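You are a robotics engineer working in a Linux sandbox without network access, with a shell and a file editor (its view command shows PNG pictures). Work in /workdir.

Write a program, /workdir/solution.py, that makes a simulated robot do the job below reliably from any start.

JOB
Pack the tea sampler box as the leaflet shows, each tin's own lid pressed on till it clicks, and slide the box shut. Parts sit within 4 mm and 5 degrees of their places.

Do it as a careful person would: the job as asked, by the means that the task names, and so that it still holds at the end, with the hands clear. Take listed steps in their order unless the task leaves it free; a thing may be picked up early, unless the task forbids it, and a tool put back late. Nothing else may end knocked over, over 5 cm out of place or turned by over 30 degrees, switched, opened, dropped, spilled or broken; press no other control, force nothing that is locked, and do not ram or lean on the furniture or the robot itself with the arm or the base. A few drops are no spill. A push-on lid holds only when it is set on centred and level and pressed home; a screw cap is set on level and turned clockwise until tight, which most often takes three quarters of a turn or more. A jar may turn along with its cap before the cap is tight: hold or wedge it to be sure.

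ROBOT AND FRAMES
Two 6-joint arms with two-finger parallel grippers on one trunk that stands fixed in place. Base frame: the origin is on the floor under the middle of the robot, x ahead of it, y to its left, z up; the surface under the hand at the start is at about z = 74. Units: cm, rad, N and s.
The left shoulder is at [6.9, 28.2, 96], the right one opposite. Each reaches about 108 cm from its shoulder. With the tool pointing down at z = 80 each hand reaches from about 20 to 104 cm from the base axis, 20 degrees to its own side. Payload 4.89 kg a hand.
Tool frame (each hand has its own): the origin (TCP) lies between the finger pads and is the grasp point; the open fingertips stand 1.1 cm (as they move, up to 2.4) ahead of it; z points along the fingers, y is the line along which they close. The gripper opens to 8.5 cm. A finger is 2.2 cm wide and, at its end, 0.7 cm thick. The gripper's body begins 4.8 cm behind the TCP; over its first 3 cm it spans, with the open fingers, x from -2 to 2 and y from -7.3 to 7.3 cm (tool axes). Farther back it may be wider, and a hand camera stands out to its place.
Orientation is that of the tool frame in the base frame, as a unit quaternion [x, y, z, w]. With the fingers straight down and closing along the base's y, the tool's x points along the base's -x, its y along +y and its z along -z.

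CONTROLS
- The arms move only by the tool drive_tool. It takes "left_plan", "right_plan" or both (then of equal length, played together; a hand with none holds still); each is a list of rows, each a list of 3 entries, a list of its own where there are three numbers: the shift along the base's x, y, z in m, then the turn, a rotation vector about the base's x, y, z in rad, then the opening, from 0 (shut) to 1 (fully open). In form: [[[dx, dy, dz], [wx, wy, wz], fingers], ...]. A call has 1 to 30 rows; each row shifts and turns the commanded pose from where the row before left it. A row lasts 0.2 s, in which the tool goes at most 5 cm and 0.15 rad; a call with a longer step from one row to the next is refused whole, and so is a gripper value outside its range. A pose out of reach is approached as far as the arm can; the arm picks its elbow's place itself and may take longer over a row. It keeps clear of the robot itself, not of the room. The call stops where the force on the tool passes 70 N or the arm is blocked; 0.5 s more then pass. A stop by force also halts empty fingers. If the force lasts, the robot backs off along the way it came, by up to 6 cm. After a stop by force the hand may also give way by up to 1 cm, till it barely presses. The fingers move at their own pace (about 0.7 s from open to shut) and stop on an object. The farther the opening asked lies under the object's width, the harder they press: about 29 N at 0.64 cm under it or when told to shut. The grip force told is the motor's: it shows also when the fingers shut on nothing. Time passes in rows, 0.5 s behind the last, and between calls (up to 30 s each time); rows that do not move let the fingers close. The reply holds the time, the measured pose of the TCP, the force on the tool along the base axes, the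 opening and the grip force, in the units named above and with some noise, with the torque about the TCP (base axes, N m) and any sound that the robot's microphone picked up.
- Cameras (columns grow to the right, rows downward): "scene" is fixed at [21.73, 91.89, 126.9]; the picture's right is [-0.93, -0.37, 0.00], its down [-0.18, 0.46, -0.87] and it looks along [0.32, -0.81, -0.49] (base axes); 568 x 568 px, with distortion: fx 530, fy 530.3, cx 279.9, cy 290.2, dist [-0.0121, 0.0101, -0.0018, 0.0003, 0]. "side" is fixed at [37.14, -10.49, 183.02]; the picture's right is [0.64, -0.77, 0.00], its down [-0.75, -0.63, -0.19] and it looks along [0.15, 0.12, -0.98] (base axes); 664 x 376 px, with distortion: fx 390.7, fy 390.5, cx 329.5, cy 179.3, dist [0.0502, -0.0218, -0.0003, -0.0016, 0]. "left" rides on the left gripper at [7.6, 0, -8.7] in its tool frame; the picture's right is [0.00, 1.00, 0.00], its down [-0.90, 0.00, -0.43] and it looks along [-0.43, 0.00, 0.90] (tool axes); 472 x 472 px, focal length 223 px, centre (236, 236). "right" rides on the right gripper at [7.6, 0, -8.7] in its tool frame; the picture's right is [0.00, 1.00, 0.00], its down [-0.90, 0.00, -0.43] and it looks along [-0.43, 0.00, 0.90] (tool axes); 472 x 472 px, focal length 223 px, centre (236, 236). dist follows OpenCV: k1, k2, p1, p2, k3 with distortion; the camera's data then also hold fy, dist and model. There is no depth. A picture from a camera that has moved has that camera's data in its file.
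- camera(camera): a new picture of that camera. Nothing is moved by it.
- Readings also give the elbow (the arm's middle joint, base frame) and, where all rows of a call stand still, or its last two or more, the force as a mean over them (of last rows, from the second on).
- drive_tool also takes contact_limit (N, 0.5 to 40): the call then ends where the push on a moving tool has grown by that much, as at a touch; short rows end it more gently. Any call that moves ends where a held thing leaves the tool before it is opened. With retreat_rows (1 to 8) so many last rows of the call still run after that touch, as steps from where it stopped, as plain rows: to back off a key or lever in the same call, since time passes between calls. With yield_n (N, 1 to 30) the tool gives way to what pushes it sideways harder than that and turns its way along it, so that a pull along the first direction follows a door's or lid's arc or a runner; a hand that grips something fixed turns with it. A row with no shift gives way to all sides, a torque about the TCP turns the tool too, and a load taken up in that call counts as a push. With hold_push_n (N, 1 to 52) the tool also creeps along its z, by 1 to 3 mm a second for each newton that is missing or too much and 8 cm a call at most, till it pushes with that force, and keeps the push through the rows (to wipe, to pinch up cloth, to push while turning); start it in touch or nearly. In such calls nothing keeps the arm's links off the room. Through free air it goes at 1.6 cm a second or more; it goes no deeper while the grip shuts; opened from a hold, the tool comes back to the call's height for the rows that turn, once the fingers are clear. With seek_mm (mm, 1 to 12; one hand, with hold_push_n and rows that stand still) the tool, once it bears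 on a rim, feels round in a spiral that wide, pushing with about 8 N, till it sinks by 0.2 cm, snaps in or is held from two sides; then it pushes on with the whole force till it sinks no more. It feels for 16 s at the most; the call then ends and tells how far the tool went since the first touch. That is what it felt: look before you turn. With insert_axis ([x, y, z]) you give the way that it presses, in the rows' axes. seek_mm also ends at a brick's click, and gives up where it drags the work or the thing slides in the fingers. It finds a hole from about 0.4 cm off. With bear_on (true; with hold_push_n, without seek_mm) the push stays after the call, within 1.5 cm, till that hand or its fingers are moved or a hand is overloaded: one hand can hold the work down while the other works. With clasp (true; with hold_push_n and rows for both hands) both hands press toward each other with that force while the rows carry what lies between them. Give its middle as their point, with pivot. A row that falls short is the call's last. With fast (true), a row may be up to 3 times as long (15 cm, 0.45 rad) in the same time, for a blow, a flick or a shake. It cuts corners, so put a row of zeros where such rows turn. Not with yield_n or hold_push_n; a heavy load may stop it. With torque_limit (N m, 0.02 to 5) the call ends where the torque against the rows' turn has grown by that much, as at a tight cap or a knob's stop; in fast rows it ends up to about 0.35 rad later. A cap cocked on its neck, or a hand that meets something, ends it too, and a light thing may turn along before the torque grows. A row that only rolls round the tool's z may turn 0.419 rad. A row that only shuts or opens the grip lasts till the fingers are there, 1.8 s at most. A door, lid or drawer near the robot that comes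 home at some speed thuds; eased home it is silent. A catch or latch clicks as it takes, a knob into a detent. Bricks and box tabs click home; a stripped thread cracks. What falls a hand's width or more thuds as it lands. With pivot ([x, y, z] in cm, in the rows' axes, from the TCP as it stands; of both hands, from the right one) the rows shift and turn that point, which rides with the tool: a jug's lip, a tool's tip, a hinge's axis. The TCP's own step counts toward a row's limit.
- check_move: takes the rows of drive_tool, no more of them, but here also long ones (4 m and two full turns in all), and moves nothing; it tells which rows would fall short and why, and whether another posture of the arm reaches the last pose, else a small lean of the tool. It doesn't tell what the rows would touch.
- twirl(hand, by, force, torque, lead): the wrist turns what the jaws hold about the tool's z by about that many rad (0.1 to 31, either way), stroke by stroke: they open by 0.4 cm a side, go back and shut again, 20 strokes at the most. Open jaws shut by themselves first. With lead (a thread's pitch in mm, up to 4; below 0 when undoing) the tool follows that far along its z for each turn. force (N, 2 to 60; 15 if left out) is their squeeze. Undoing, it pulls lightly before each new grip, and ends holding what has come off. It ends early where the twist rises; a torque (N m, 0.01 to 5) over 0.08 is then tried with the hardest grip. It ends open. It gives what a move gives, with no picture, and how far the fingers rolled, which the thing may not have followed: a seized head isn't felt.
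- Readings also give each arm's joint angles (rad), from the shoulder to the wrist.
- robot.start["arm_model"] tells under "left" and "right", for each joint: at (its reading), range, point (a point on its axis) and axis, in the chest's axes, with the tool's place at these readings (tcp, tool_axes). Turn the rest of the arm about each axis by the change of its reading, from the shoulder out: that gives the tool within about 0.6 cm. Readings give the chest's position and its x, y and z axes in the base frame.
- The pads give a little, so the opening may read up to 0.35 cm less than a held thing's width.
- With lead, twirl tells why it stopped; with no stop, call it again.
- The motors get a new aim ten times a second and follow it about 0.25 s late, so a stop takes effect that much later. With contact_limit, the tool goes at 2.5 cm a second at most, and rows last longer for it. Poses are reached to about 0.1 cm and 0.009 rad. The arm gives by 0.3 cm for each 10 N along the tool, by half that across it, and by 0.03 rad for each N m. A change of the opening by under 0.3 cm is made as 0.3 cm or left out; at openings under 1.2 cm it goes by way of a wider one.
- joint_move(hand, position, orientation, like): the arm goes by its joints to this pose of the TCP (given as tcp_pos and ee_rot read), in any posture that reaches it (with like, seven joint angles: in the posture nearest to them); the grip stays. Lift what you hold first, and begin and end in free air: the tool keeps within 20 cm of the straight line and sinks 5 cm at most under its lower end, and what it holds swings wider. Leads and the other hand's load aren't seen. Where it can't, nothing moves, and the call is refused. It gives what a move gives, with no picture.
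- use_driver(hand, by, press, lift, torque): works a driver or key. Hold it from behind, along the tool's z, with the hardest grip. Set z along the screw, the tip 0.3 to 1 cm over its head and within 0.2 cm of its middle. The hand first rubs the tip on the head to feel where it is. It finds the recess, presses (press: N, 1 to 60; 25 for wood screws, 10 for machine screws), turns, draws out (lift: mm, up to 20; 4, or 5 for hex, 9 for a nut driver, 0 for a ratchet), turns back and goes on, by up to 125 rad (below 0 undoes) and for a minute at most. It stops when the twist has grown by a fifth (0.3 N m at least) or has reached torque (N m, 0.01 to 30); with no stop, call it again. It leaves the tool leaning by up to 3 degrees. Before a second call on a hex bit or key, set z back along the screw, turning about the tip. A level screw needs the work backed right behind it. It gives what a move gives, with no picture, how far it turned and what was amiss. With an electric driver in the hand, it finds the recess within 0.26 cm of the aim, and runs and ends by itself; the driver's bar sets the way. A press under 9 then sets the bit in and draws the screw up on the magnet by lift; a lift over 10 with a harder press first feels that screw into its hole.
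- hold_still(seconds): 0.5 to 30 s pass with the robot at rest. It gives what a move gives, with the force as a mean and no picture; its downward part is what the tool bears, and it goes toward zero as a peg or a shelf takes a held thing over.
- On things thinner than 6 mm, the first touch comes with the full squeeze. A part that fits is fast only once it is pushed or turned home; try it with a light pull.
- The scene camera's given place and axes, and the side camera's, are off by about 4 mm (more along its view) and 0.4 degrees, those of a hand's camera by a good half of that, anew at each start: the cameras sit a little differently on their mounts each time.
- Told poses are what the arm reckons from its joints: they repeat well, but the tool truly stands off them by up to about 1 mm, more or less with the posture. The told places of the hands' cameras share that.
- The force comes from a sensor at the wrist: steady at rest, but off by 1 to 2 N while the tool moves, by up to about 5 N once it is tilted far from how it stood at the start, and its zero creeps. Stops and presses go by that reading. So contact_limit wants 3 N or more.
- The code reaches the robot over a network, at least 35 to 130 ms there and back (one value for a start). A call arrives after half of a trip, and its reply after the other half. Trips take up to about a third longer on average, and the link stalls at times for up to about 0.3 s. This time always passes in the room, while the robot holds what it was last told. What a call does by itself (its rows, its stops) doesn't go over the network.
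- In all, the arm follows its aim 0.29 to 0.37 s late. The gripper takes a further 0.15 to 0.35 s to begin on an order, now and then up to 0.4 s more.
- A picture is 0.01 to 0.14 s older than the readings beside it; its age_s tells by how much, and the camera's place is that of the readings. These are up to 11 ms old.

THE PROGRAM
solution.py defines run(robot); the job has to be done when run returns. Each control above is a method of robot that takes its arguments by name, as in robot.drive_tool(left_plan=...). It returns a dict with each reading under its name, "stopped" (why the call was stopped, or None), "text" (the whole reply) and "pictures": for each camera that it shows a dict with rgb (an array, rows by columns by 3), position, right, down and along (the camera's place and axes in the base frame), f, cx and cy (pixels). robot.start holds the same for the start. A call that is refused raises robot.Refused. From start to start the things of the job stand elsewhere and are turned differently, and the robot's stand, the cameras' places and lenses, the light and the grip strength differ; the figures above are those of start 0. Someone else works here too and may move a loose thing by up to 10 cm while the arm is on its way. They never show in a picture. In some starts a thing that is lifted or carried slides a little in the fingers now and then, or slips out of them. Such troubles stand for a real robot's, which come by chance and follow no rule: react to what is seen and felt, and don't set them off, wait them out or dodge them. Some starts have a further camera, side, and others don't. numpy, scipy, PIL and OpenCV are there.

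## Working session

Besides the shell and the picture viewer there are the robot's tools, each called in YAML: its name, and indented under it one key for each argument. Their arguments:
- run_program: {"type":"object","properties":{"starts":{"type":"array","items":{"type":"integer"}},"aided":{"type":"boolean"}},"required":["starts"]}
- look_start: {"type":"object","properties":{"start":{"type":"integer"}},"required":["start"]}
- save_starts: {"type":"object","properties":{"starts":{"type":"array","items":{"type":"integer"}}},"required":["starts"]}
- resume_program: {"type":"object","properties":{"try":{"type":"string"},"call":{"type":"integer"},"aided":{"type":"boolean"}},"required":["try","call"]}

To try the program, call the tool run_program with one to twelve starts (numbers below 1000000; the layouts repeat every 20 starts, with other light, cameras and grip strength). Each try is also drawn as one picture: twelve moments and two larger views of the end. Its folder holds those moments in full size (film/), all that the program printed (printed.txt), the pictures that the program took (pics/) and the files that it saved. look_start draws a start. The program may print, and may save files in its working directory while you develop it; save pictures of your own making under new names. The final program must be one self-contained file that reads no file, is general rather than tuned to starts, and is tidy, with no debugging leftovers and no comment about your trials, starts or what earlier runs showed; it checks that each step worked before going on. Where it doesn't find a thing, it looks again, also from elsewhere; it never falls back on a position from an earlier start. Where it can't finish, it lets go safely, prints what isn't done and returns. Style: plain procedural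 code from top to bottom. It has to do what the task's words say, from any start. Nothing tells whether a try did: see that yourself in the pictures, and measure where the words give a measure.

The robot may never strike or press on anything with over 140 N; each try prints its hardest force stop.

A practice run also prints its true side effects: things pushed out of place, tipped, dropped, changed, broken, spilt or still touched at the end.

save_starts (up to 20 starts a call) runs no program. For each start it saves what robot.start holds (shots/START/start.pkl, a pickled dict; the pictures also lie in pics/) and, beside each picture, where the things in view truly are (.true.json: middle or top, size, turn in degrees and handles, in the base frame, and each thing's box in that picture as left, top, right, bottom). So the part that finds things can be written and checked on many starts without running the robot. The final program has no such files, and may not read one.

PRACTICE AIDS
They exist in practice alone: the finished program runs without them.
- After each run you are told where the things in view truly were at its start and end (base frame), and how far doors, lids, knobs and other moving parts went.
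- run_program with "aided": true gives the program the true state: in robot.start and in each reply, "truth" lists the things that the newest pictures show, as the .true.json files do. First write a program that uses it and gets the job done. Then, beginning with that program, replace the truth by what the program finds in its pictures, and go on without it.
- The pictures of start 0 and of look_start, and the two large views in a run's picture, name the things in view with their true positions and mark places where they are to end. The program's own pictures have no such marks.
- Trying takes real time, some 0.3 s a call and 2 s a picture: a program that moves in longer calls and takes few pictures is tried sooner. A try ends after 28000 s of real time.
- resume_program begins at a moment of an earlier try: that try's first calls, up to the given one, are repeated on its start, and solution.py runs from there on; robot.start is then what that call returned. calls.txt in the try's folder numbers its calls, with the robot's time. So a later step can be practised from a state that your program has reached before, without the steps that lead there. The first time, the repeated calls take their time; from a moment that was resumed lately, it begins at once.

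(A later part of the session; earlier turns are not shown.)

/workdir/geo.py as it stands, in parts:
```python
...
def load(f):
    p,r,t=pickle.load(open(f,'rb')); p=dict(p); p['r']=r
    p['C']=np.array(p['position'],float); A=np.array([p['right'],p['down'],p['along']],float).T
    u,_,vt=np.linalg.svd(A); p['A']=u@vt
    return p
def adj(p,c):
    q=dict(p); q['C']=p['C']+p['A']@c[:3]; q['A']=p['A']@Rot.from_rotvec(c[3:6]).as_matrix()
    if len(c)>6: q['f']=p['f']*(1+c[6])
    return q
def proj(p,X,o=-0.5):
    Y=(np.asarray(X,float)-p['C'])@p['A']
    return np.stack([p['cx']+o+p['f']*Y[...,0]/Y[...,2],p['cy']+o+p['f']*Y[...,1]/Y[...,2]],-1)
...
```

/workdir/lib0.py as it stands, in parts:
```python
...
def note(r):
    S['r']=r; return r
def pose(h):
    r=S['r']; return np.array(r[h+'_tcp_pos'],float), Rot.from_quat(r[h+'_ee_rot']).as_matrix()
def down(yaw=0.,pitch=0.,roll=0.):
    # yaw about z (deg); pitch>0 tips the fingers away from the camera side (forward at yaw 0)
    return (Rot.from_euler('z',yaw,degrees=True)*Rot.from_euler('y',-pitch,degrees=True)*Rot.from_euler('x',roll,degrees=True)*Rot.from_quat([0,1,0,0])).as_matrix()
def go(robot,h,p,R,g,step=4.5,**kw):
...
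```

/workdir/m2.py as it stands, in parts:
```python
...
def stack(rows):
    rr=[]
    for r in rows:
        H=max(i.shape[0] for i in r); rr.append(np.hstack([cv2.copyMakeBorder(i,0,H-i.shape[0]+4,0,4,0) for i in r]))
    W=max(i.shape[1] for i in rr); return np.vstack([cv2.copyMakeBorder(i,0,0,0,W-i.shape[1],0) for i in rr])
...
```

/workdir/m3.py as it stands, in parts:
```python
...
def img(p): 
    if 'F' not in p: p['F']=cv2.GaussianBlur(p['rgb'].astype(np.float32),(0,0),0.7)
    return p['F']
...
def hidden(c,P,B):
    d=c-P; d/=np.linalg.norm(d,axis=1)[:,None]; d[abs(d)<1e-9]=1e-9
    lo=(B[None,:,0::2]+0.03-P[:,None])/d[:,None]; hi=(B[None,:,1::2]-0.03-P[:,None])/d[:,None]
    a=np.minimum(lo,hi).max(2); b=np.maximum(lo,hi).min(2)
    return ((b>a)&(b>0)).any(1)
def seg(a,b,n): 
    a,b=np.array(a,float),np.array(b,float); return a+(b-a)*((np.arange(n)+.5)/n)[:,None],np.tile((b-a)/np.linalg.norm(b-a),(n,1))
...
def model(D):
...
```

```bash
cd /workdir
cat > m5.py <<'E'
from geo import *
import m3
from m3 import seg,img,hidden,circ
def measure(p,P,T,reach,lim=264):
    uv=proj(p,P); t=proj(p,P+0.02*T)-uv; t/=np.linalg.norm(t,axis=1)[:,None]; n=np.stack([t[:,1],-t[:,0]],1)
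    s=np.arange(-reach-1,reach+1.01,0.25)
    pr=0
    for k in(-1.5,0,1.5):
        g=(uv[:,None]+s[None,:,None]*n[:,None]+k*t[:,None]).astype(np.float32)
        pr=pr+cv2.remap(img(p),g[...,0],g[...,1],cv2.INTER_CUBIC)/3
    d=np.linalg.norm(pr[:,4:]-pr[:,:-4],axis=2); s=s[2:-2]
    pk=(d[:,1:-1]>=d[:,2:])&(d[:,1:-1]>d[:,:-2])
    sc=np.where(pk,d[:,1:-1]*np.exp(-0.5*(s[1:-1]/reach*1.3)**2),0); i=sc.argmax(1)+1; a=np.arange(len(i))
    l,m,r=d[a,i-1],d[a,i],d[a,i+1]
    o=s[i]+0.25*np.clip((l-r)/(2*(l-2*m+r)-1e-6),-.5,.5)
    ok=(sc.max(1)>3)&(uv[:,0]>6)&(uv[:,0]<466)&(uv[:,1]>6)&(uv[:,1]<lim)&((P-p['C'])@p['A'][:,2]>1)
    return uv+o[:,None]*n,n,np.where(ok,np.minimum(1,m/15),0)
D0=dict(L=11.7,W=6.4,H=6.2,ledge=5.2,wi=5.6,li=10.9,rail=11.3,floor=.66,r=2.1,u0=-8.2,pitch=5.8,v0=2.9,lip=5.6)
F0=dict(x0=1.1,x1=-1.1,tip=0.7,top=-2.9,w=4.27,out=4.95,mid=4.45,y=0,roll=0)
def fingers(F):
    E=[]
    for s in(1,-1):
        w,o,m=s*F['w']+F['y'],s*F['out']+F['y'],s*F['mid']+F['y']; x0,x1,t,b=F['x0'],F['x1'],F['tip'],F['top']
        E+=[seg((x0,w+s*.1,t),(x0,o-s*.1,t),4),seg((x0-.3,w,t),(x1+.3,w,t),6),seg((x1,w,t-.4),(x1,w,b+.3),10),seg((x0,m,t-.4),(x0,m,b+.3),8),seg((x0,o,t-.2),(x0,o,t-.8),3),seg((x0,m+s*.1,b),(x0,o-s*.1,b),3)]
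    R=Rot.from_euler('z',F['roll']).as_matrix()
    return np.vstack([e[0] for e in E])@R.T,np.vstack([e[1] for e in E])@R.T
if __name__=='__main__':
  rows=[]
  for d in sorted(glob.glob('runs/00[456]_start*')):
   for h in('left','right'):
    V=[load(f'{d}/cal_{h}{k}.pkl') for k in range(6)]
    t=[t for t in pickle.load(open(f'{d}/cal_{h}0.pkl','rb'))[2] if t['name']=='sampler box'][0]
    keys=['H','ledge','floor','L','W','lip','rail','li','wi','pitch','r']
    x=np.r_[np.zeros(6),t['centre'][:2],74,t['yaw'],[D0[k] for k in keys]]; x0=x.copy()
    def un(x):
        D=dict(D0); D.update(zip(keys,x[10:])); P,T=m3.model(D); R=Rot.from_euler('z',x[9],degrees=True).as_matrix()
        return [adj(p,x[:6]) for p in V],P,P@R.T+x[6:9],T@R.T,R
    for it,reach in enumerate((7,5,3,2,1.5,1.5)):
        Q,P0,P,T,R=un(x); M=[]
        for q in Q:
            a,n,w=measure(q,P,T,reach); w=w*~hidden((q['C']-x[6:9])@R,m3.model(D0)[0],m3.SOL); M.append((a,n,w))
        pw=np.r_[[3]*3,[150]*3,0,0,0,0,1e3,[1e3 if it<4 else 0.1]*(len(keys)-1)]
        def res(x):
            Q,_,P,_,_=un(x); return np.concatenate([(((proj(q,P)-a)*n).sum(1)*w)[w>0] for q,(a,n,w) in zip(Q,M)]+[(x-x0)*pw*.1])
        x=least_squares(res,x,loss='cauchy',f_scale=reach/4,x_scale='jac',max_nfev=8).x
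    e=np.median(abs(res(x))); Q=un(x)[0]+[adj(load(f'{d}/ov_{h}{k}.pkl'),x[:6]) for k in range(3)]
    for q in Q:
        r=q['r']; R=Rot.from_quat(r[h+'_ee_rot']).as_matrix(); q['C']=R.T@(q['C']-r[h+'_tcp_pos']); q['A']=R.T@q['A']
    fk=list(F0); y=np.array([F0[k] for k in fk])
    for reach in(4,2,1.5):
        P,T=fingers(dict(zip(fk,y))); M=[measure(q,P,T,reach,460) for q in Q]
        def res2(y):
            P,_=fingers(dict(zip(fk,y))); return np.concatenate([(((proj(q,P)-a)*n).sum(1)*w)[w>0] for q,(a,n,w) in zip(Q,M)]+[[100*(y[0]-1.1)]*20])
        y=least_squares(res2,y,loss='cauchy',f_scale=reach/4,max_nfev=8).x
    rows.append(np.r_[x[:6],x[6:10]-x0[6:10],x[10:],e,y,np.median(abs(res2(y))),Q[0]['C']])
  rows=np.array(rows); np.save('v/rows.npy',rows)
  for n,m,s in zip('cx cy cz rx ry rz bx by bz yaw'.split()+keys+['err']+fk+['err2','mx','my','mz'],np.median(rows,0),rows.std(0)): print(n,round(m,4),round(s,4),end=' | ')
E
time python3 m5.py
```

```text
cx -0.0184 0.1413 | cy 0.0199 0.1481 | cz -0.0189 0.2812 | rx 0.0005 0.0026 | ry -0.0009 0.0025 | rz 0.0003 0.0039 | bx 0.0025 0.0515 | by -0.0108 0.0621 | bz 0.0387 18.8056 | yaw 0.0269 0.2721 | H 6.2 18.7891 | ledge 5.1763 18.7147 | floor 0.6715 18.7837 | L 11.6768 0.0924 | W 6.3767 0.0118 | lip 5.5962 0.013 | rail 11.3064 0.1615 | li 10.894 0.1673 | wi 5.8835 0.0488 | pitch 5.7972 0.0071 | r 2.1002 0.0059 | err 0.137 0.0215 | x0 1.1 0.0 | x1 -0.7798 0.0197 | tip 0.6888 0.0714 | top -2.7942 0.1225 | w 4.1139 0.0215 | out 4.9082 0.0292 | mid 4.4038 0.0269 | y 0.0016 0.0385 | roll 0.0007 0.0036 | err2 0.2768 0.053 | mx 7.5447 0.1768 | my -0.0116 0.1481 | mz -8.7689 0.2662 | 
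real	0m29.735s
user	0m56.570s
sys	0m0.230s
```

```bash
cd /workdir; cat > m6.py <<'E'
from m5 import *
rows=np.load('v/rows.npy')
FS=np.array([[1.1,4.22,.69,1.1,4.80,.69,5],[.8,4.11,.69,-.5,4.11,.69,6],[-.78,4.11,.2,-.78,4.11,-2.4,10],[1.1,4.40,.3,1.1,4.40,-2.5,8],[1.1,4.91,.5,1.1,4.91,-.1,3],[1.1,4.5,-2.79,1.1,4.8,-2.79,3]])
def fm(FS):
    E=[seg(f[:3]*[1,s,1],f[3:6]*[1,s,1],int(f[6])) for s in(1,-1) for f in FS]
    return np.vstack([e[0] for e in E]),np.vstack([e[1] for e in E])
i=0; RES=[]
P,T=fm(FS)
for d in sorted(glob.glob('runs/00[456]_start*')):
  for h in('left','right'):
    c=rows[i,:6]; i+=1
    Q=[adj(load(f),c) for f in sorted(glob.glob(f'{d}/*_{h}?.pkl'))]
    for q in Q:
        r=q['r']; R=Rot.from_quat(r[h+'_ee_rot']).as_matrix(); q['C']=R.T@(q['C']-r[h+'_tcp_pos']); q['A']=R.T@q['A']
    y=np.zeros(4)
    for reach in(4,2,1.5,1.5):
        f=lambda y:P@Rot.from_euler('z',y[3]).as_matrix().T+y[:3]
        M=[measure(q,f(y),T,reach,460) for q in Q]
        res=lambda y:np.array([((proj(q,f(y))-a)*n).sum(1)*w for q,(a,n,w) in zip(Q,M)])
        y=least_squares(lambda y:res(y).ravel(),y,loss='cauchy',f_scale=reach/4,x_scale=[1,1,1,.1]).x
    r=res(y); r[np.array([m[2] for m in M])<.9]=np.nan; RES.append(np.nanmedian(r,0))
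    print(d[-2:],h[0],y.round(3),end='; ')
RES=np.array(RES); np.set_printoptions(linewidth=220,precision=2,suppress=True)
n=len(P)//2;k=0;print()
for f in FS:
    s=slice(k,k+int(f[6])); s2=slice(n+k,n+k+int(f[6])); k+=int(f[6])
    print(np.nanmedian(RES,0)[s],np.nanmedian(RES,0)[s2],np.nanstd(RES,0)[s])
E
python3 m6.py 2>/dev/null
```

```text
21 l [ 0.085  0.023 -0.068  0.012]; 21 r [-0.01  0.02 -0.04 -0.  ]; 24 l [-0.067 -0.02   0.102  0.007]; 24 r [-0.033 -0.049  0.037 -0.006]; 20 l [ 0.021 -0.054  0.05  -0.001]; 20 r [ 0.032 -0.033 -0.033 -0.003]; 22 l [-0.005  0.027  0.049  0.01 ]; 22 r [-0.06  -0.031 -0.034  0.001]; 23 l [ 0.007 -0.021  0.069  0.001]; 23 r [ 0.046 -0.032  0.037  0.002]; 25 l [-0.024 -0.022  0.004  0.002]; 25 r [-0.014 -0.059 -0.023  0.008]; 26 l [ 0.02   0.049  0.078 -0.003]; 26 r [-0.029  0.057 -0.08  -0.002]; 27 l [-0.004  0.018  0.051 -0.003]; 27 r [0.048 0.018 0.001 0.   ]; 28 l [ 0.028  0.014 -0.001  0.001]; 28 r [ 0.006 -0.018  0.011  0.002]; 29 l [-0.003  0.049  0.015 -0.003]; 29 r [-0.013  0.05  -0.009 -0.002]; 30 l [ 0.004 -0.034  0.002  0.004]; 30 r [ 0.046 -0.087 -0.019  0.005]; 31 l [ 0.001 -0.037  0.024 -0.003]; 31 r [ 0.004 -0.049 -0.042 -0.003]; 32 l [0.026 0.012 0.038 0.003]; 32 r [ 0.009  0.07   0.077 -0.002]; 33 l [0.013 0.031 0.043 0.   ]; 33 r [-0.038  0.014  0.026 -0.002]; 34 l [ 0.01   0.016  0.012 -0.004]; 34 r [ 0.013 -0.008 -0.091  0.   ]; 35 l [-0.01  -0.008 -0.117  0.005]; 35 r [-0.08   0.007 -0.049  0.002]; 36 l [ 0.059 -0.031 -0.033  0.004]; 36 r [ 0.062  0.024 -0.001  0.004]; 37 l [-0.009 -0.039  0.033  0.002]; 37 r [ 0.033 -0.075 -0.053  0.008]; 38 l [ 0.08   0.051  0.064 -0.003]; 38 r [0.061 0.052 0.013 0.   ]; 39 l [ 0.017  0.004 -0.039  0.002]; 39 r [-0.038 -0.    -0.019 -0.002]; 
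[0.32 0.36 0.27 0.09 0.14] [-0.31 -0.35 -0.19 -0.09 -0.08] [0.24 0.2  0.23 0.25 0.28]
[-0.11 -0.15 -0.09 -0.12 -0.13 -0.22] [0.17 0.15 0.13 0.17 0.15 0.26] [0.22 0.22 0.21 0.19 0.2  0.19]
[-0.02 -0.04 -0.04 -0.03 -0.04 -0.02 -0.   -0.01 -0.04 -0.01] [ 0.05  0.05  0.06  0.04  0.05  0.02 -0.03 -0.01 -0.    0.02] [0.16 0.15 0.14 0.15 0.16 0.17 0.16 0.17 0.17 0.17]
[ 0.02  0.02  0.01  0.02  0.02  0.02 -0.01  0.  ] [-0.03 -0.02  0.03  0.    0.02  0.03  0.02  0.06] [0.17 0.15 0.16 0.17 0.16 0.17 0.17 0.2 ]
[0.06 0.06 0.04] [-0.06 -0.05 -0.04] [0.21 0.19 0.17]
[-1.32 -1.33 -1.32] [1.29 1.33 1.34] [0.42 0.42 0.42]
```

```bash
cd /workdir
cat lib0.py > solution.py; cat >> solution.py <<'E'
def still(robot,g,n=1): return note(robot.drive_tool(right_plan=[[[0,0,0],[0,0,0],g]]*n))
def show(t,r): print(t,r['right_tcp_pos'],r['right_ee_rot'],r['right_ft_force'],r['right_torque'],r['right_gripper_width'],str(r['stopped'])[:90],r['clock'])
def run(robot):
    note(robot.start)
    show('go',go(robot,'right',[45,-42,80],down(),1))
    for i in range(2): show('still',still(robot,1))
    r=robot.camera(camera='right'); print(list(r.keys()))
    for i in range(2): show('+1mm',note(robot.drive_tool(right_plan=[[[0.001,0,0],[0,0,0],1]])))
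    show('+.3mm',note(robot.drive_tool(right_plan=[[[0.0003,0,0],[0,0,0.002],1]])))
    for g in(1,0.56,0.18,0):
        go(robot,'right',[45,-42,77],down(),g); still(robot,g,2)
        r=note(robot.drive_tool(right_plan=[[[0,0,-0.001],[0,0,0],g]]*25,contact_limit=3)); show('touch',r)
        if g==0: print(r['text'][:330]); show('after',still(robot,g,2)); show('up1',note(robot.drive_tool(right_plan=[[[0,0,0.01],[0,0,0],g]]*1)))
    for yaw in(90,45):
      go(robot,'right',[32,-20,82],down(yaw),0)
      for d in(0.3,0.55,0.8,1.2,1.8,2.4,3.0,3.6):
        go(robot,'right',[31.8 if d>2 else 32.5,-20,76.4-d],down(yaw),0); 
        r=note(robot.drive_tool(right_plan=[[[0.001,0,0],[0,0,0],0]]*30,contact_limit=3)); print(yaw,d,r['right_tcp_pos'],r['right_ft_force'])
        go(robot,'right',[31.8,-20,76.4-d],down(yaw),0)
      go(robot,'right',[32,-20,82],down(yaw),0)
E
```

```text
(no output)
```

run_program:
  starts: [0]
  aided: true

```text
start 0: the program ran to its end; ended at 119 s after 73 calls; force stops 0; side effects: none; picture: runs/007_start0/film.png
truly, at the start (base frame, cm): sampler box middle [62.8, 6.7, 77.1], turned -89.0 degrees; long divider middle [57.3, -24.5, 76.4], turned -92.0 degrees; short divider middle [45.3, -23.9, 76.4], turned -92.0 degrees; short divider middle [49.3, -24.1, 76.4], turned -92.0 degrees; short divider middle [53.3, -24.2, 76.4], turned -92.0 degrees; rooibos tin middle [66.4, 31.2, 75.9], turned -167.0 degrees; mint tin middle [58.8, 24.6, 75.9], turned 95.0 degrees; hibiscus tin middle [76.0, 7.2, 75.9], turned 117.0 degrees; blue pea tin middle [73.5, 23.3, 75.9], turned -38.0 degrees; fennel tin middle [58.8, 33.3, 75.9], turned -58.0 degrees; cacao tin middle [81.4, 33.3, 75.9], turned -127.0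 degrees; caddy scoop middle [69.8, -12.2, 74.9], turned 135.0 degrees; sliding lid middle [44.1, 8.8, 74.9], turned -90.0 degrees; rooibos lid middle [76.7, 43.8, 74.6], turned 2.0 degrees; mint lid middle [41.2, 31.0, 74.6], turned 12.0 degrees; hibiscus lid middle [46.0, 50.3, 74.6], turned 15.0 degrees
truly, at the end (base frame, cm): sampler box middle [62.8, 6.7, 77.1], turned -89.0 degrees; long divider middle [57.3, -24.5, 76.4], turned -92.0 degrees; short divider middle [45.3, -23.9, 76.4], turned -92.0 degrees; short divider middle [49.3, -24.1, 76.4], turned -92.0 degrees; short divider middle [53.3, -24.2, 76.4], turned -92.0 degrees; rooibos tin middle [66.4, 31.2, 75.9], turned -167.0 degrees; mint tin middle [58.8, 24.6, 75.9], turned 95.0 degrees; hibiscus tin middle [76.0, 7.2, 75.9], turned 117.0 degrees; blue pea tin middle [73.5, 23.3, 75.9], turned -38.0 degrees; fennel tin middle [58.8, 33.3, 75.9], turned -58.0 degrees; cacao tin middle [81.4, 33.3, 75.9], turned -127.0 degrees; caddy scoop middle [69.8, -12.2, 74.9], turned 135.0 degrees; sliding lid middle [44.1, 8.8, 74.9], turned -90.0 degrees; rooibos lid middle [76.7, 43.8, 74.6], turned 2.0 degrees; mint lid middle [41.2, 31.0, 74.6], turned 12.0 degrees; hibiscus lid middle [46.0, 50.3, 74.6], turned 15.0 degrees
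None 3.4
still [44.96, -41.97, 80.08] [0.0, 1.0, 0.0, 0.0] [0.6, 0.2, -0.2] [-0.02, 0.07, 0.01] 8.53 None 4.3
['stopped', 'text', 'taken', 'truth', 'pictures']
+1mm [45.06, -41.92, 80.07] [0.0, 1.0, 0.0, 0.0] [0.0, -0.2, -0.2] [0.04, 0.0, 0.01] 8.53 None 5.2
+1mm [45.19, -41.97, 80.06] [0.0, 1.0, 0.0, 0.0] [0.2, -0.2, -0.2] [0.02, 0.04, 0.01] 8.53 None 6.1
+.3mm [45.19, -41.97, 80.06] [0.0, 1.0, 0.0, 0.0] [0.5, 0.1, 0.0] [-0.02, 0.06, 0.01] 8.53 None 7.0
touch [45.04, -41.97, 75.1] [0.0, 1.0, 0.0, 0.0] [0.5, -0.1, 0.3] [0.01, 0.04, 0.02] 8.53 stopped in row 22 (right hand): the force on the tool changed by as much as was asked; the 14.0
touch [44.96, -42.06, 76.14] [0.0, 1.0, 0.0, 0.0] [0.6, -0.2, 0.0] [0.05, 0.08, 0.02] 4.85 stopped in row 11 (right hand): the force on the tool changed by as much as was asked; the 19.3
touch [44.97, -41.98, 76.43] [0.0, 1.0, 0.0, 0.0] [1.2, 0.0, -0.2] [-0.01, 0.13, 0.01] 1.52 stopped in row 8 (right hand): the force on the tool changed by as much as was asked; the  24.0
touch [45.05, -41.99, 76.4] [0.0, 1.0, 0.0, 0.0] [0.6, 0.1, 0.2] [-0.02, 0.06, 0.01] 0.0 stopped in row 8 (right hand): the force on the tool changed by as much as was asked; the  28.8
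clock: 28.8
left_tcp_pos: [56.65, 31.65, 107.65]
left_ee_rot: [0.0, 1.0, 0.0, 0.0]
left_ft_force: [-0.2, -0.1, 0.0]
left_torque: [0.0, -0.04, -0.01]
left_gripper_width: 8.53
left_grip_force: 0.1
left_joint angles: [-0.061, 0.031, 0.0, 1.71, 1.74, 1.571, -0.061]
left_elbow: [7.3, 41.41, 138.5]
right_tcp_pos: [45.05, -41.99, 76.4]
after [45.05, -41.99, 76.4] [0.0, 1.0, 0.0, 0.0] [0.8, -0.1, 0.0] [0.03, 0.11, 0.01] 0.0 None 29.9
up1 [45.05, -41.98, 77.41] [0.0, 1.0, 0.0, 0.0] [0.9, -0.1, -0.3] [0.01, 0.12, -0.01] 0.0 None 30.8
90 0.3 [33.88, -20.01, 76.07] [0.0, -0.3, 0.2]
90 0.55 [33.9, -20.01, 75.85] [-0.3, 0.0, -0.2]
90 0.8 [33.35, -20.01, 75.59] [0.2, -0.3, -0.4]
90 1.2 [33.24, -20.0, 75.16] [-0.1, 0.3, -0.4]
90 1.8 [33.23, -19.99, 74.54] [0.1, -0.3, -0.5]
90 2.4 [33.26, -19.96, 73.96] [0.3, -0.6, -0.3]
90 3.0 [33.21, -20.0, 73.41] [0.6, -0.3, -0.6]
90 3.6 [33.13, -19.98, 72.8] [0.2, -0.5, -0.4]
45 0.3 [33.29, -20.02, 76.18] [-0.4, -1.0, -0.4]
45 0.55 [33.28, -19.96, 75.87] [-0.4, -0.1, -0.4]
45 0.8 [33.2, -20.04, 75.57] [-0.4, 0.1, -0.3]
45 1.2 [33.1, -19.99, 75.18] [-0.1, -0.6, -0.6]
45 1.8 [33.13, -19.96, 74.55] [0.0, -0.2, -1.0]
45 2.4 [33.11, -19.96, 73.94] [0.0, -0.4, 0.2]
45 3.0 [33.09, -19.98, 73.34] [0.4, -0.5, -0.9]
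45 3.6 [33.04, -19.96, 72.78] [0.7, -0.5, -0.9]
```

```bash
cd /workdir; head -3 runs/007_start0/printed.txt | cut -c1-200
cat lib0.py > solution.py; cat >> solution.py <<'E'
def run(robot):
    note(robot.start)
    cmd=np.array([60,-5,90.]); r=go(robot,'right',cmd,down(30),1)
    rng=np.random.default_rng(0)
    def rows(rs,tag,**kw):
        nonlocal cmd
        r=note(robot.drive_tool(right_plan=[[list(np.array(d)/100),[0,0,0],1] for d in rs],**kw)); cmd=cmd+np.sum(rs,0)
        e=np.degrees(Rot.from_matrix(pose('right')[1]@down(30).T).as_rotvec())
        print(tag,np.round(np.sum(rs,0),2),'err',(pose('right')[0]-cmd).round(2),e.round(1)); return r
    z=[0,0,0]
    rows([z],'z'); rows([z]*4,'z4')
    for i in range(6): rows([[0.02,0,0]],'s')
    for i in range(4): rows([[-0.05,0,0]],'s')
    for i in range(3): rows([[0,0.05,0]],'s')
    for i in range(4): rows([rng.normal(0,1,3)]*3,'big')
    for i in range(3): rows([[0,0,-0.5]]*2,'down')
    for i in range(3): rows([[0,0,-0.2]]*5,'downc',contact_limit=4)
    for i in range(4):
        c=cmd.copy(); rows([cmd-pose('right')[0]],'fix'); cmd=c; print('   now',(pose('right')[0]-cmd).round(2))
    print(robot.camera(camera='right')['text'])
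    go(robot,'right',[45,-42,78],down(),0)
    r=note(robot.drive_tool(right_plan=[[[0,0,-0.003],[0,0,0],0]]*10,contact_limit=5)); print(r['stopped'],r['right_tcp_pos'],r['right_ft_force'])
    for i in range(3):
        r=note(robot.drive_tool(right_plan=[[[0,0,-0.002],[0,0,0],0]]+[[[0,0,0],[0,0,0],0]]*2)); print(r['stopped'],r['right_tcp_pos'],r['right_ft_force'],[k for k in r if 'mean' in k])
    r=note(robot.drive_tool(right_plan=[[[0,0,0.002],[0,0,0],0]]+[[[0,0,0],[0,0,0],0]]*2)); print(r['stopped'],r['right_tcp_pos'],r['right_ft_force'])
    print([l for l in r['text'].split('\n') if 'force' in l or 'mean' in l])
    go(robot,'right',[45,-42,82],down(),0)
E
```

```text
go [44.92, -41.97, 80.11] [0.0, 1.0, 0.002, 0.001] [0.0, 0.6, -0.3] [-0.08, 0.0, 0.02] 8.53 None 2.5
still [44.96, -41.97, 80.08] [0.0, 1.0, 0.0, 0.0] [0.4, 0.3, 0.1] [-0.05, 0.05, 0.01] 8.53 None 3.4
still [44.96, -41.97, 80.08] [0.0, 1.0, 0.0, 0.0] [0.6, 0.2, -0.2] [-0.02, 0.07, 0.01] 8.53 None 4.3
```

run_program:
  starts: [0]
  aided: true

```text
start 0: the program ran to its end; ended at 44 s after 38 calls; force stops 0; side effects: none; picture: runs/008_start0/film.png
truly, at the start (base frame, cm): sampler box middle [62.8, 6.7, 77.1], turned -89.0 degrees; long divider middle [57.3, -24.5, 76.4], turned -92.0 degrees; short divider middle [45.3, -23.9, 76.4], turned -92.0 degrees; short divider middle [49.3, -24.1, 76.4], turned -92.0 degrees; short divider middle [53.3, -24.2, 76.4], turned -92.0 degrees; rooibos tin middle [66.4, 31.2, 75.9], turned -167.0 degrees; mint tin middle [58.8, 24.6, 75.9], turned 95.0 degrees; hibiscus tin middle [76.0, 7.2, 75.9], turned 117.0 degrees; blue pea tin middle [73.5, 23.3, 75.9], turned -38.0 degrees; fennel tin middle [58.8, 33.3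, 75.9], turned -58.0 degrees; cacao tin middle [81.4, 33.3, 75.9], turned -127.0 degrees; caddy scoop middle [69.8, -12.2, 74.9], turned 135.0 degrees; sliding lid middle [44.1, 8.8, 74.9], turned -90.0 degrees; rooibos lid middle [76.7, 43.8, 74.6], turned 2.0 degrees; mint lid middle [41.2, 31.0, 74.6], turned 12.0 degrees; hibiscus lid middle [46.0, 50.3, 74.6], turned 15.0 degrees
truly, at the end (base frame, cm): sampler box middle [62.8, 6.7, 77.1], turned -89.0 degrees; long divider middle [57.3, -24.5, 76.4], turned -92.0 degrees; short divider middle [45.3, -23.9, 76.4], turned -92.0 degrees; short divider middle [49.2, -24.1, 76.4], turned -93.0 degrees; short divider middle [53.3, -24.2, 76.4], turned -92.0 degrees; rooibos tin middle [66.4, 31.2, 75.9], turned -167.0 degrees; mint tin middle [58.8, 24.6, 75.9], turned 95.0 degrees; hibiscus tin middle [76.0, 7.2, 75.9], turned 117.0 degrees; blue pea tin middle [73.5, 23.3, 75.9], turned -38.0 degrees; fennel tin middle [58.8, 33.3, 75.9], turned -58.0 degrees; cacao tin middle [81.4, 33.3, 75.9], turned -127.0 degrees; caddy scoop middle [69.8, -12.2, 74.9], turned 135.0 degrees; sliding lid middle [44.1, 8.8, 74.9], turned -90.0 degrees; rooibos lid middle [76.7, 43.8, 74.6], turned 2.0 degrees; mint lid middle [41.2, 31.0, 74.6], turned 12.0 degrees; hibiscus lid middle [46.0, 50.3, 74.6], turned 15.0 degrees
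.2]
s [0.02 0.   0.  ] err [-0.05 -0.05  0.05] [ 0.1  0.3 -0.2]
s [0.02 0.   0.  ] err [-0.07 -0.05  0.04] [ 0.1  0.3 -0.2]
s [0.02 0.   0.  ] err [-0.09 -0.04  0.04] [ 0.1  0.3 -0.2]
s [0.02 0.   0.  ] err [-0.03  0.    0.01] [ 0.1  0.3 -0.2]
s [0.02 0.   0.  ] err [-0.05  0.    0.02] [ 0.1  0.3 -0.2]
s [0.02 0.   0.  ] err [-0.07  0.    0.02] [ 0.1  0.3 -0.2]
s [-0.05  0.    0.  ] err [-0.02  0.    0.02] [ 0.1  0.3 -0.2]
s [-0.05  0.    0.  ] err [-0.05 -0.08  0.04] [ 0.1  0.3 -0.2]
s [-0.05  0.    0.  ] err [-0.   -0.08  0.02] [ 0.1  0.3 -0.2]
s [-0.05  0.    0.  ] err [-0.04 -0.06  0.02] [ 0.1  0.3 -0.2]
s [0.   0.05 0.  ] err [-0.08 -0.02  0.03] [ 0.1  0.3 -0.2]
s [0.   0.05 0.  ] err [-0.08 -0.07  0.03] [ 0.1  0.3 -0.2]
s [0.   0.05 0.  ] err [-0.03  0.02  0.02] [ 0.1  0.3 -0.2]
big [ 0.38 -0.4   1.92] err [-0.06 -0.   -0.01] [ 0.1  0.3 -0.2]
big [ 0.31 -1.61  1.08] err [-0.02 -0.05 -0.01] [ 0.1  0.3 -0.2]
big [ 3.91  2.84 -2.11] err [-0.02 -0.05  0.02] [-0.   0.1 -0.1]
big [-3.8  -1.87  0.12] err [-0.05 -0.02 -0.02] [ 0.1 -0.1 -0.2]
down [ 0.  0. -1.] err [-0.05 -0.02  0.  ] [ 0.1 -0.1 -0.2]
down [ 0.  0. -1.] err [-0.04  0.    0.  ] [ 0.1  0.  -0.2]
down [ 0.  0. -1.] err [-0.12 -0.02 -0.02] [ 0.1  0.  -0.2]
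downc [ 0.  0. -1.] err [-0.07 -0.02  0.02] [ 0.1 -0.1 -0.2]
downc [ 0.  0. -1.] err [-0.08  0.01  0.04] [ 0.1 -0.1 -0.2]
downc [ 0.  0. -1.] err [-0.04  0.02  0.02] [ 0.1  0.  -0.2]
fix [ 0.04 -0.02 -0.02] err [-0.08  0.05  0.06] [ 0.1 -0.1 -0.2]
   now [-0.04  0.03  0.04]
fix [ 0.04 -0.03 -0.04] err [-0.06 -0.05 -0.02] [ 0.1 -0.1 -0.2]
   now [-0.02 -0.08 -0.06]
fix [0.02 0.08 0.06] err [ 0.03 -0.02 -0.02] [ 0.1 -0.1 -0.2]
   now [0.05 0.06 0.04]
fix [-0.05 -0.06 -0.04] err [ 0.03 -0.01 -0.02] [ 0.1 -0.1 -0.2]
   now [-0.02 -0.07 -0.06]
taken
stopped in row 8 (right hand): the force on the tool changed by as much as was asked; the commanded pose now lies on the row's line, as far along as the tool got [44.96, -42.04, 76.39] [0.7, -0.4, 0.4]
None [44.95, -42.04, 76.38] [-0.6, -0.3, 5.6] ['left_mean force', 'right_mean force']
None [44.95, -42.04, 76.38] [-2.3, 0.1, 11.5] ['left_mean force', 'right_mean force']
None [44.95, -42.03, 76.38] [-3.4, 0.1, 17.5] ['left_mean force', 'right_mean force']
None [44.95, -42.04, 76.38] [-1.8, 0.0, 11.9]
['left_ft_force: [-0.1, -0.1, 0.3]', 'left_mean force: [-0.35, -0.06, 0.17]', 'left_grip_force: 0.0', 'right_ft_force: [-1.8, 0.0, 11.9]', 'right_mean force: [-1.99, 0.14, 11.66]', 'right_grip_force: 23.0']
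```

```bash
cd /workdir; head -19 runs/008_start0/printed.txt | cut -c1-200
```

```text
z [0 0 0] err [-0.04 -0.05  0.05] [ 0.1  0.3 -0.2]
z4 [0 0 0] err [-0.03 -0.05  0.04] [ 0.1  0.3 -0.2]
s [0.02 0.   0.  ] err [-0.05 -0.05  0.05] [ 0.1  0.3 -0.2]
s [0.02 0.   0.  ] err [-0.07 -0.05  0.04] [ 0.1  0.3 -0.2]
s [0.02 0.   0.  ] err [-0.09 -0.04  0.04] [ 0.1  0.3 -0.2]
s [0.02 0.   0.  ] err [-0.03  0.    0.01] [ 0.1  0.3 -0.2]
s [0.02 0.   0.  ] err [-0.05  0.    0.02] [ 0.1  0.3 -0.2]
s [0.02 0.   0.  ] err [-0.07  0.    0.02] [ 0.1  0.3 -0.2]
s [-0.05  0.    0.  ] err [-0.02  0.    0.02] [ 0.1  0.3 -0.2]
s [-0.05  0.    0.  ] err [-0.05 -0.08  0.04] [ 0.1  0.3 -0.2]
s [-0.05  0.    0.  ] err [-0.   -0.08  0.02] [ 0.1  0.3 -0.2]
s [-0.05  0.    0.  ] err [-0.04 -0.06  0.02] [ 0.1  0.3 -0.2]
s [0.   0.05 0.  ] err [-0.08 -0.02  0.03] [ 0.1  0.3 -0.2]
s [0.   0.05 0.  ] err [-0.08 -0.07  0.03] [ 0.1  0.3 -0.2]
s [0.   0.05 0.  ] err [-0.03  0.02  0.02] [ 0.1  0.3 -0.2]
big [ 0.38 -0.4   1.92] err [-0.06 -0.   -0.01] [ 0.1  0.3 -0.2]
big [ 0.31 -1.61  1.08] err [-0.02 -0.05 -0.01] [ 0.1  0.3 -0.2]
big [ 3.91  2.84 -2.11] err [-0.02 -0.05  0.02] [-0.   0.1 -0.1]
big [-3.8  -1.87  0.12] err [-0.05 -0.02 -0.02] [ 0.1 -0.1 -0.2]
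```

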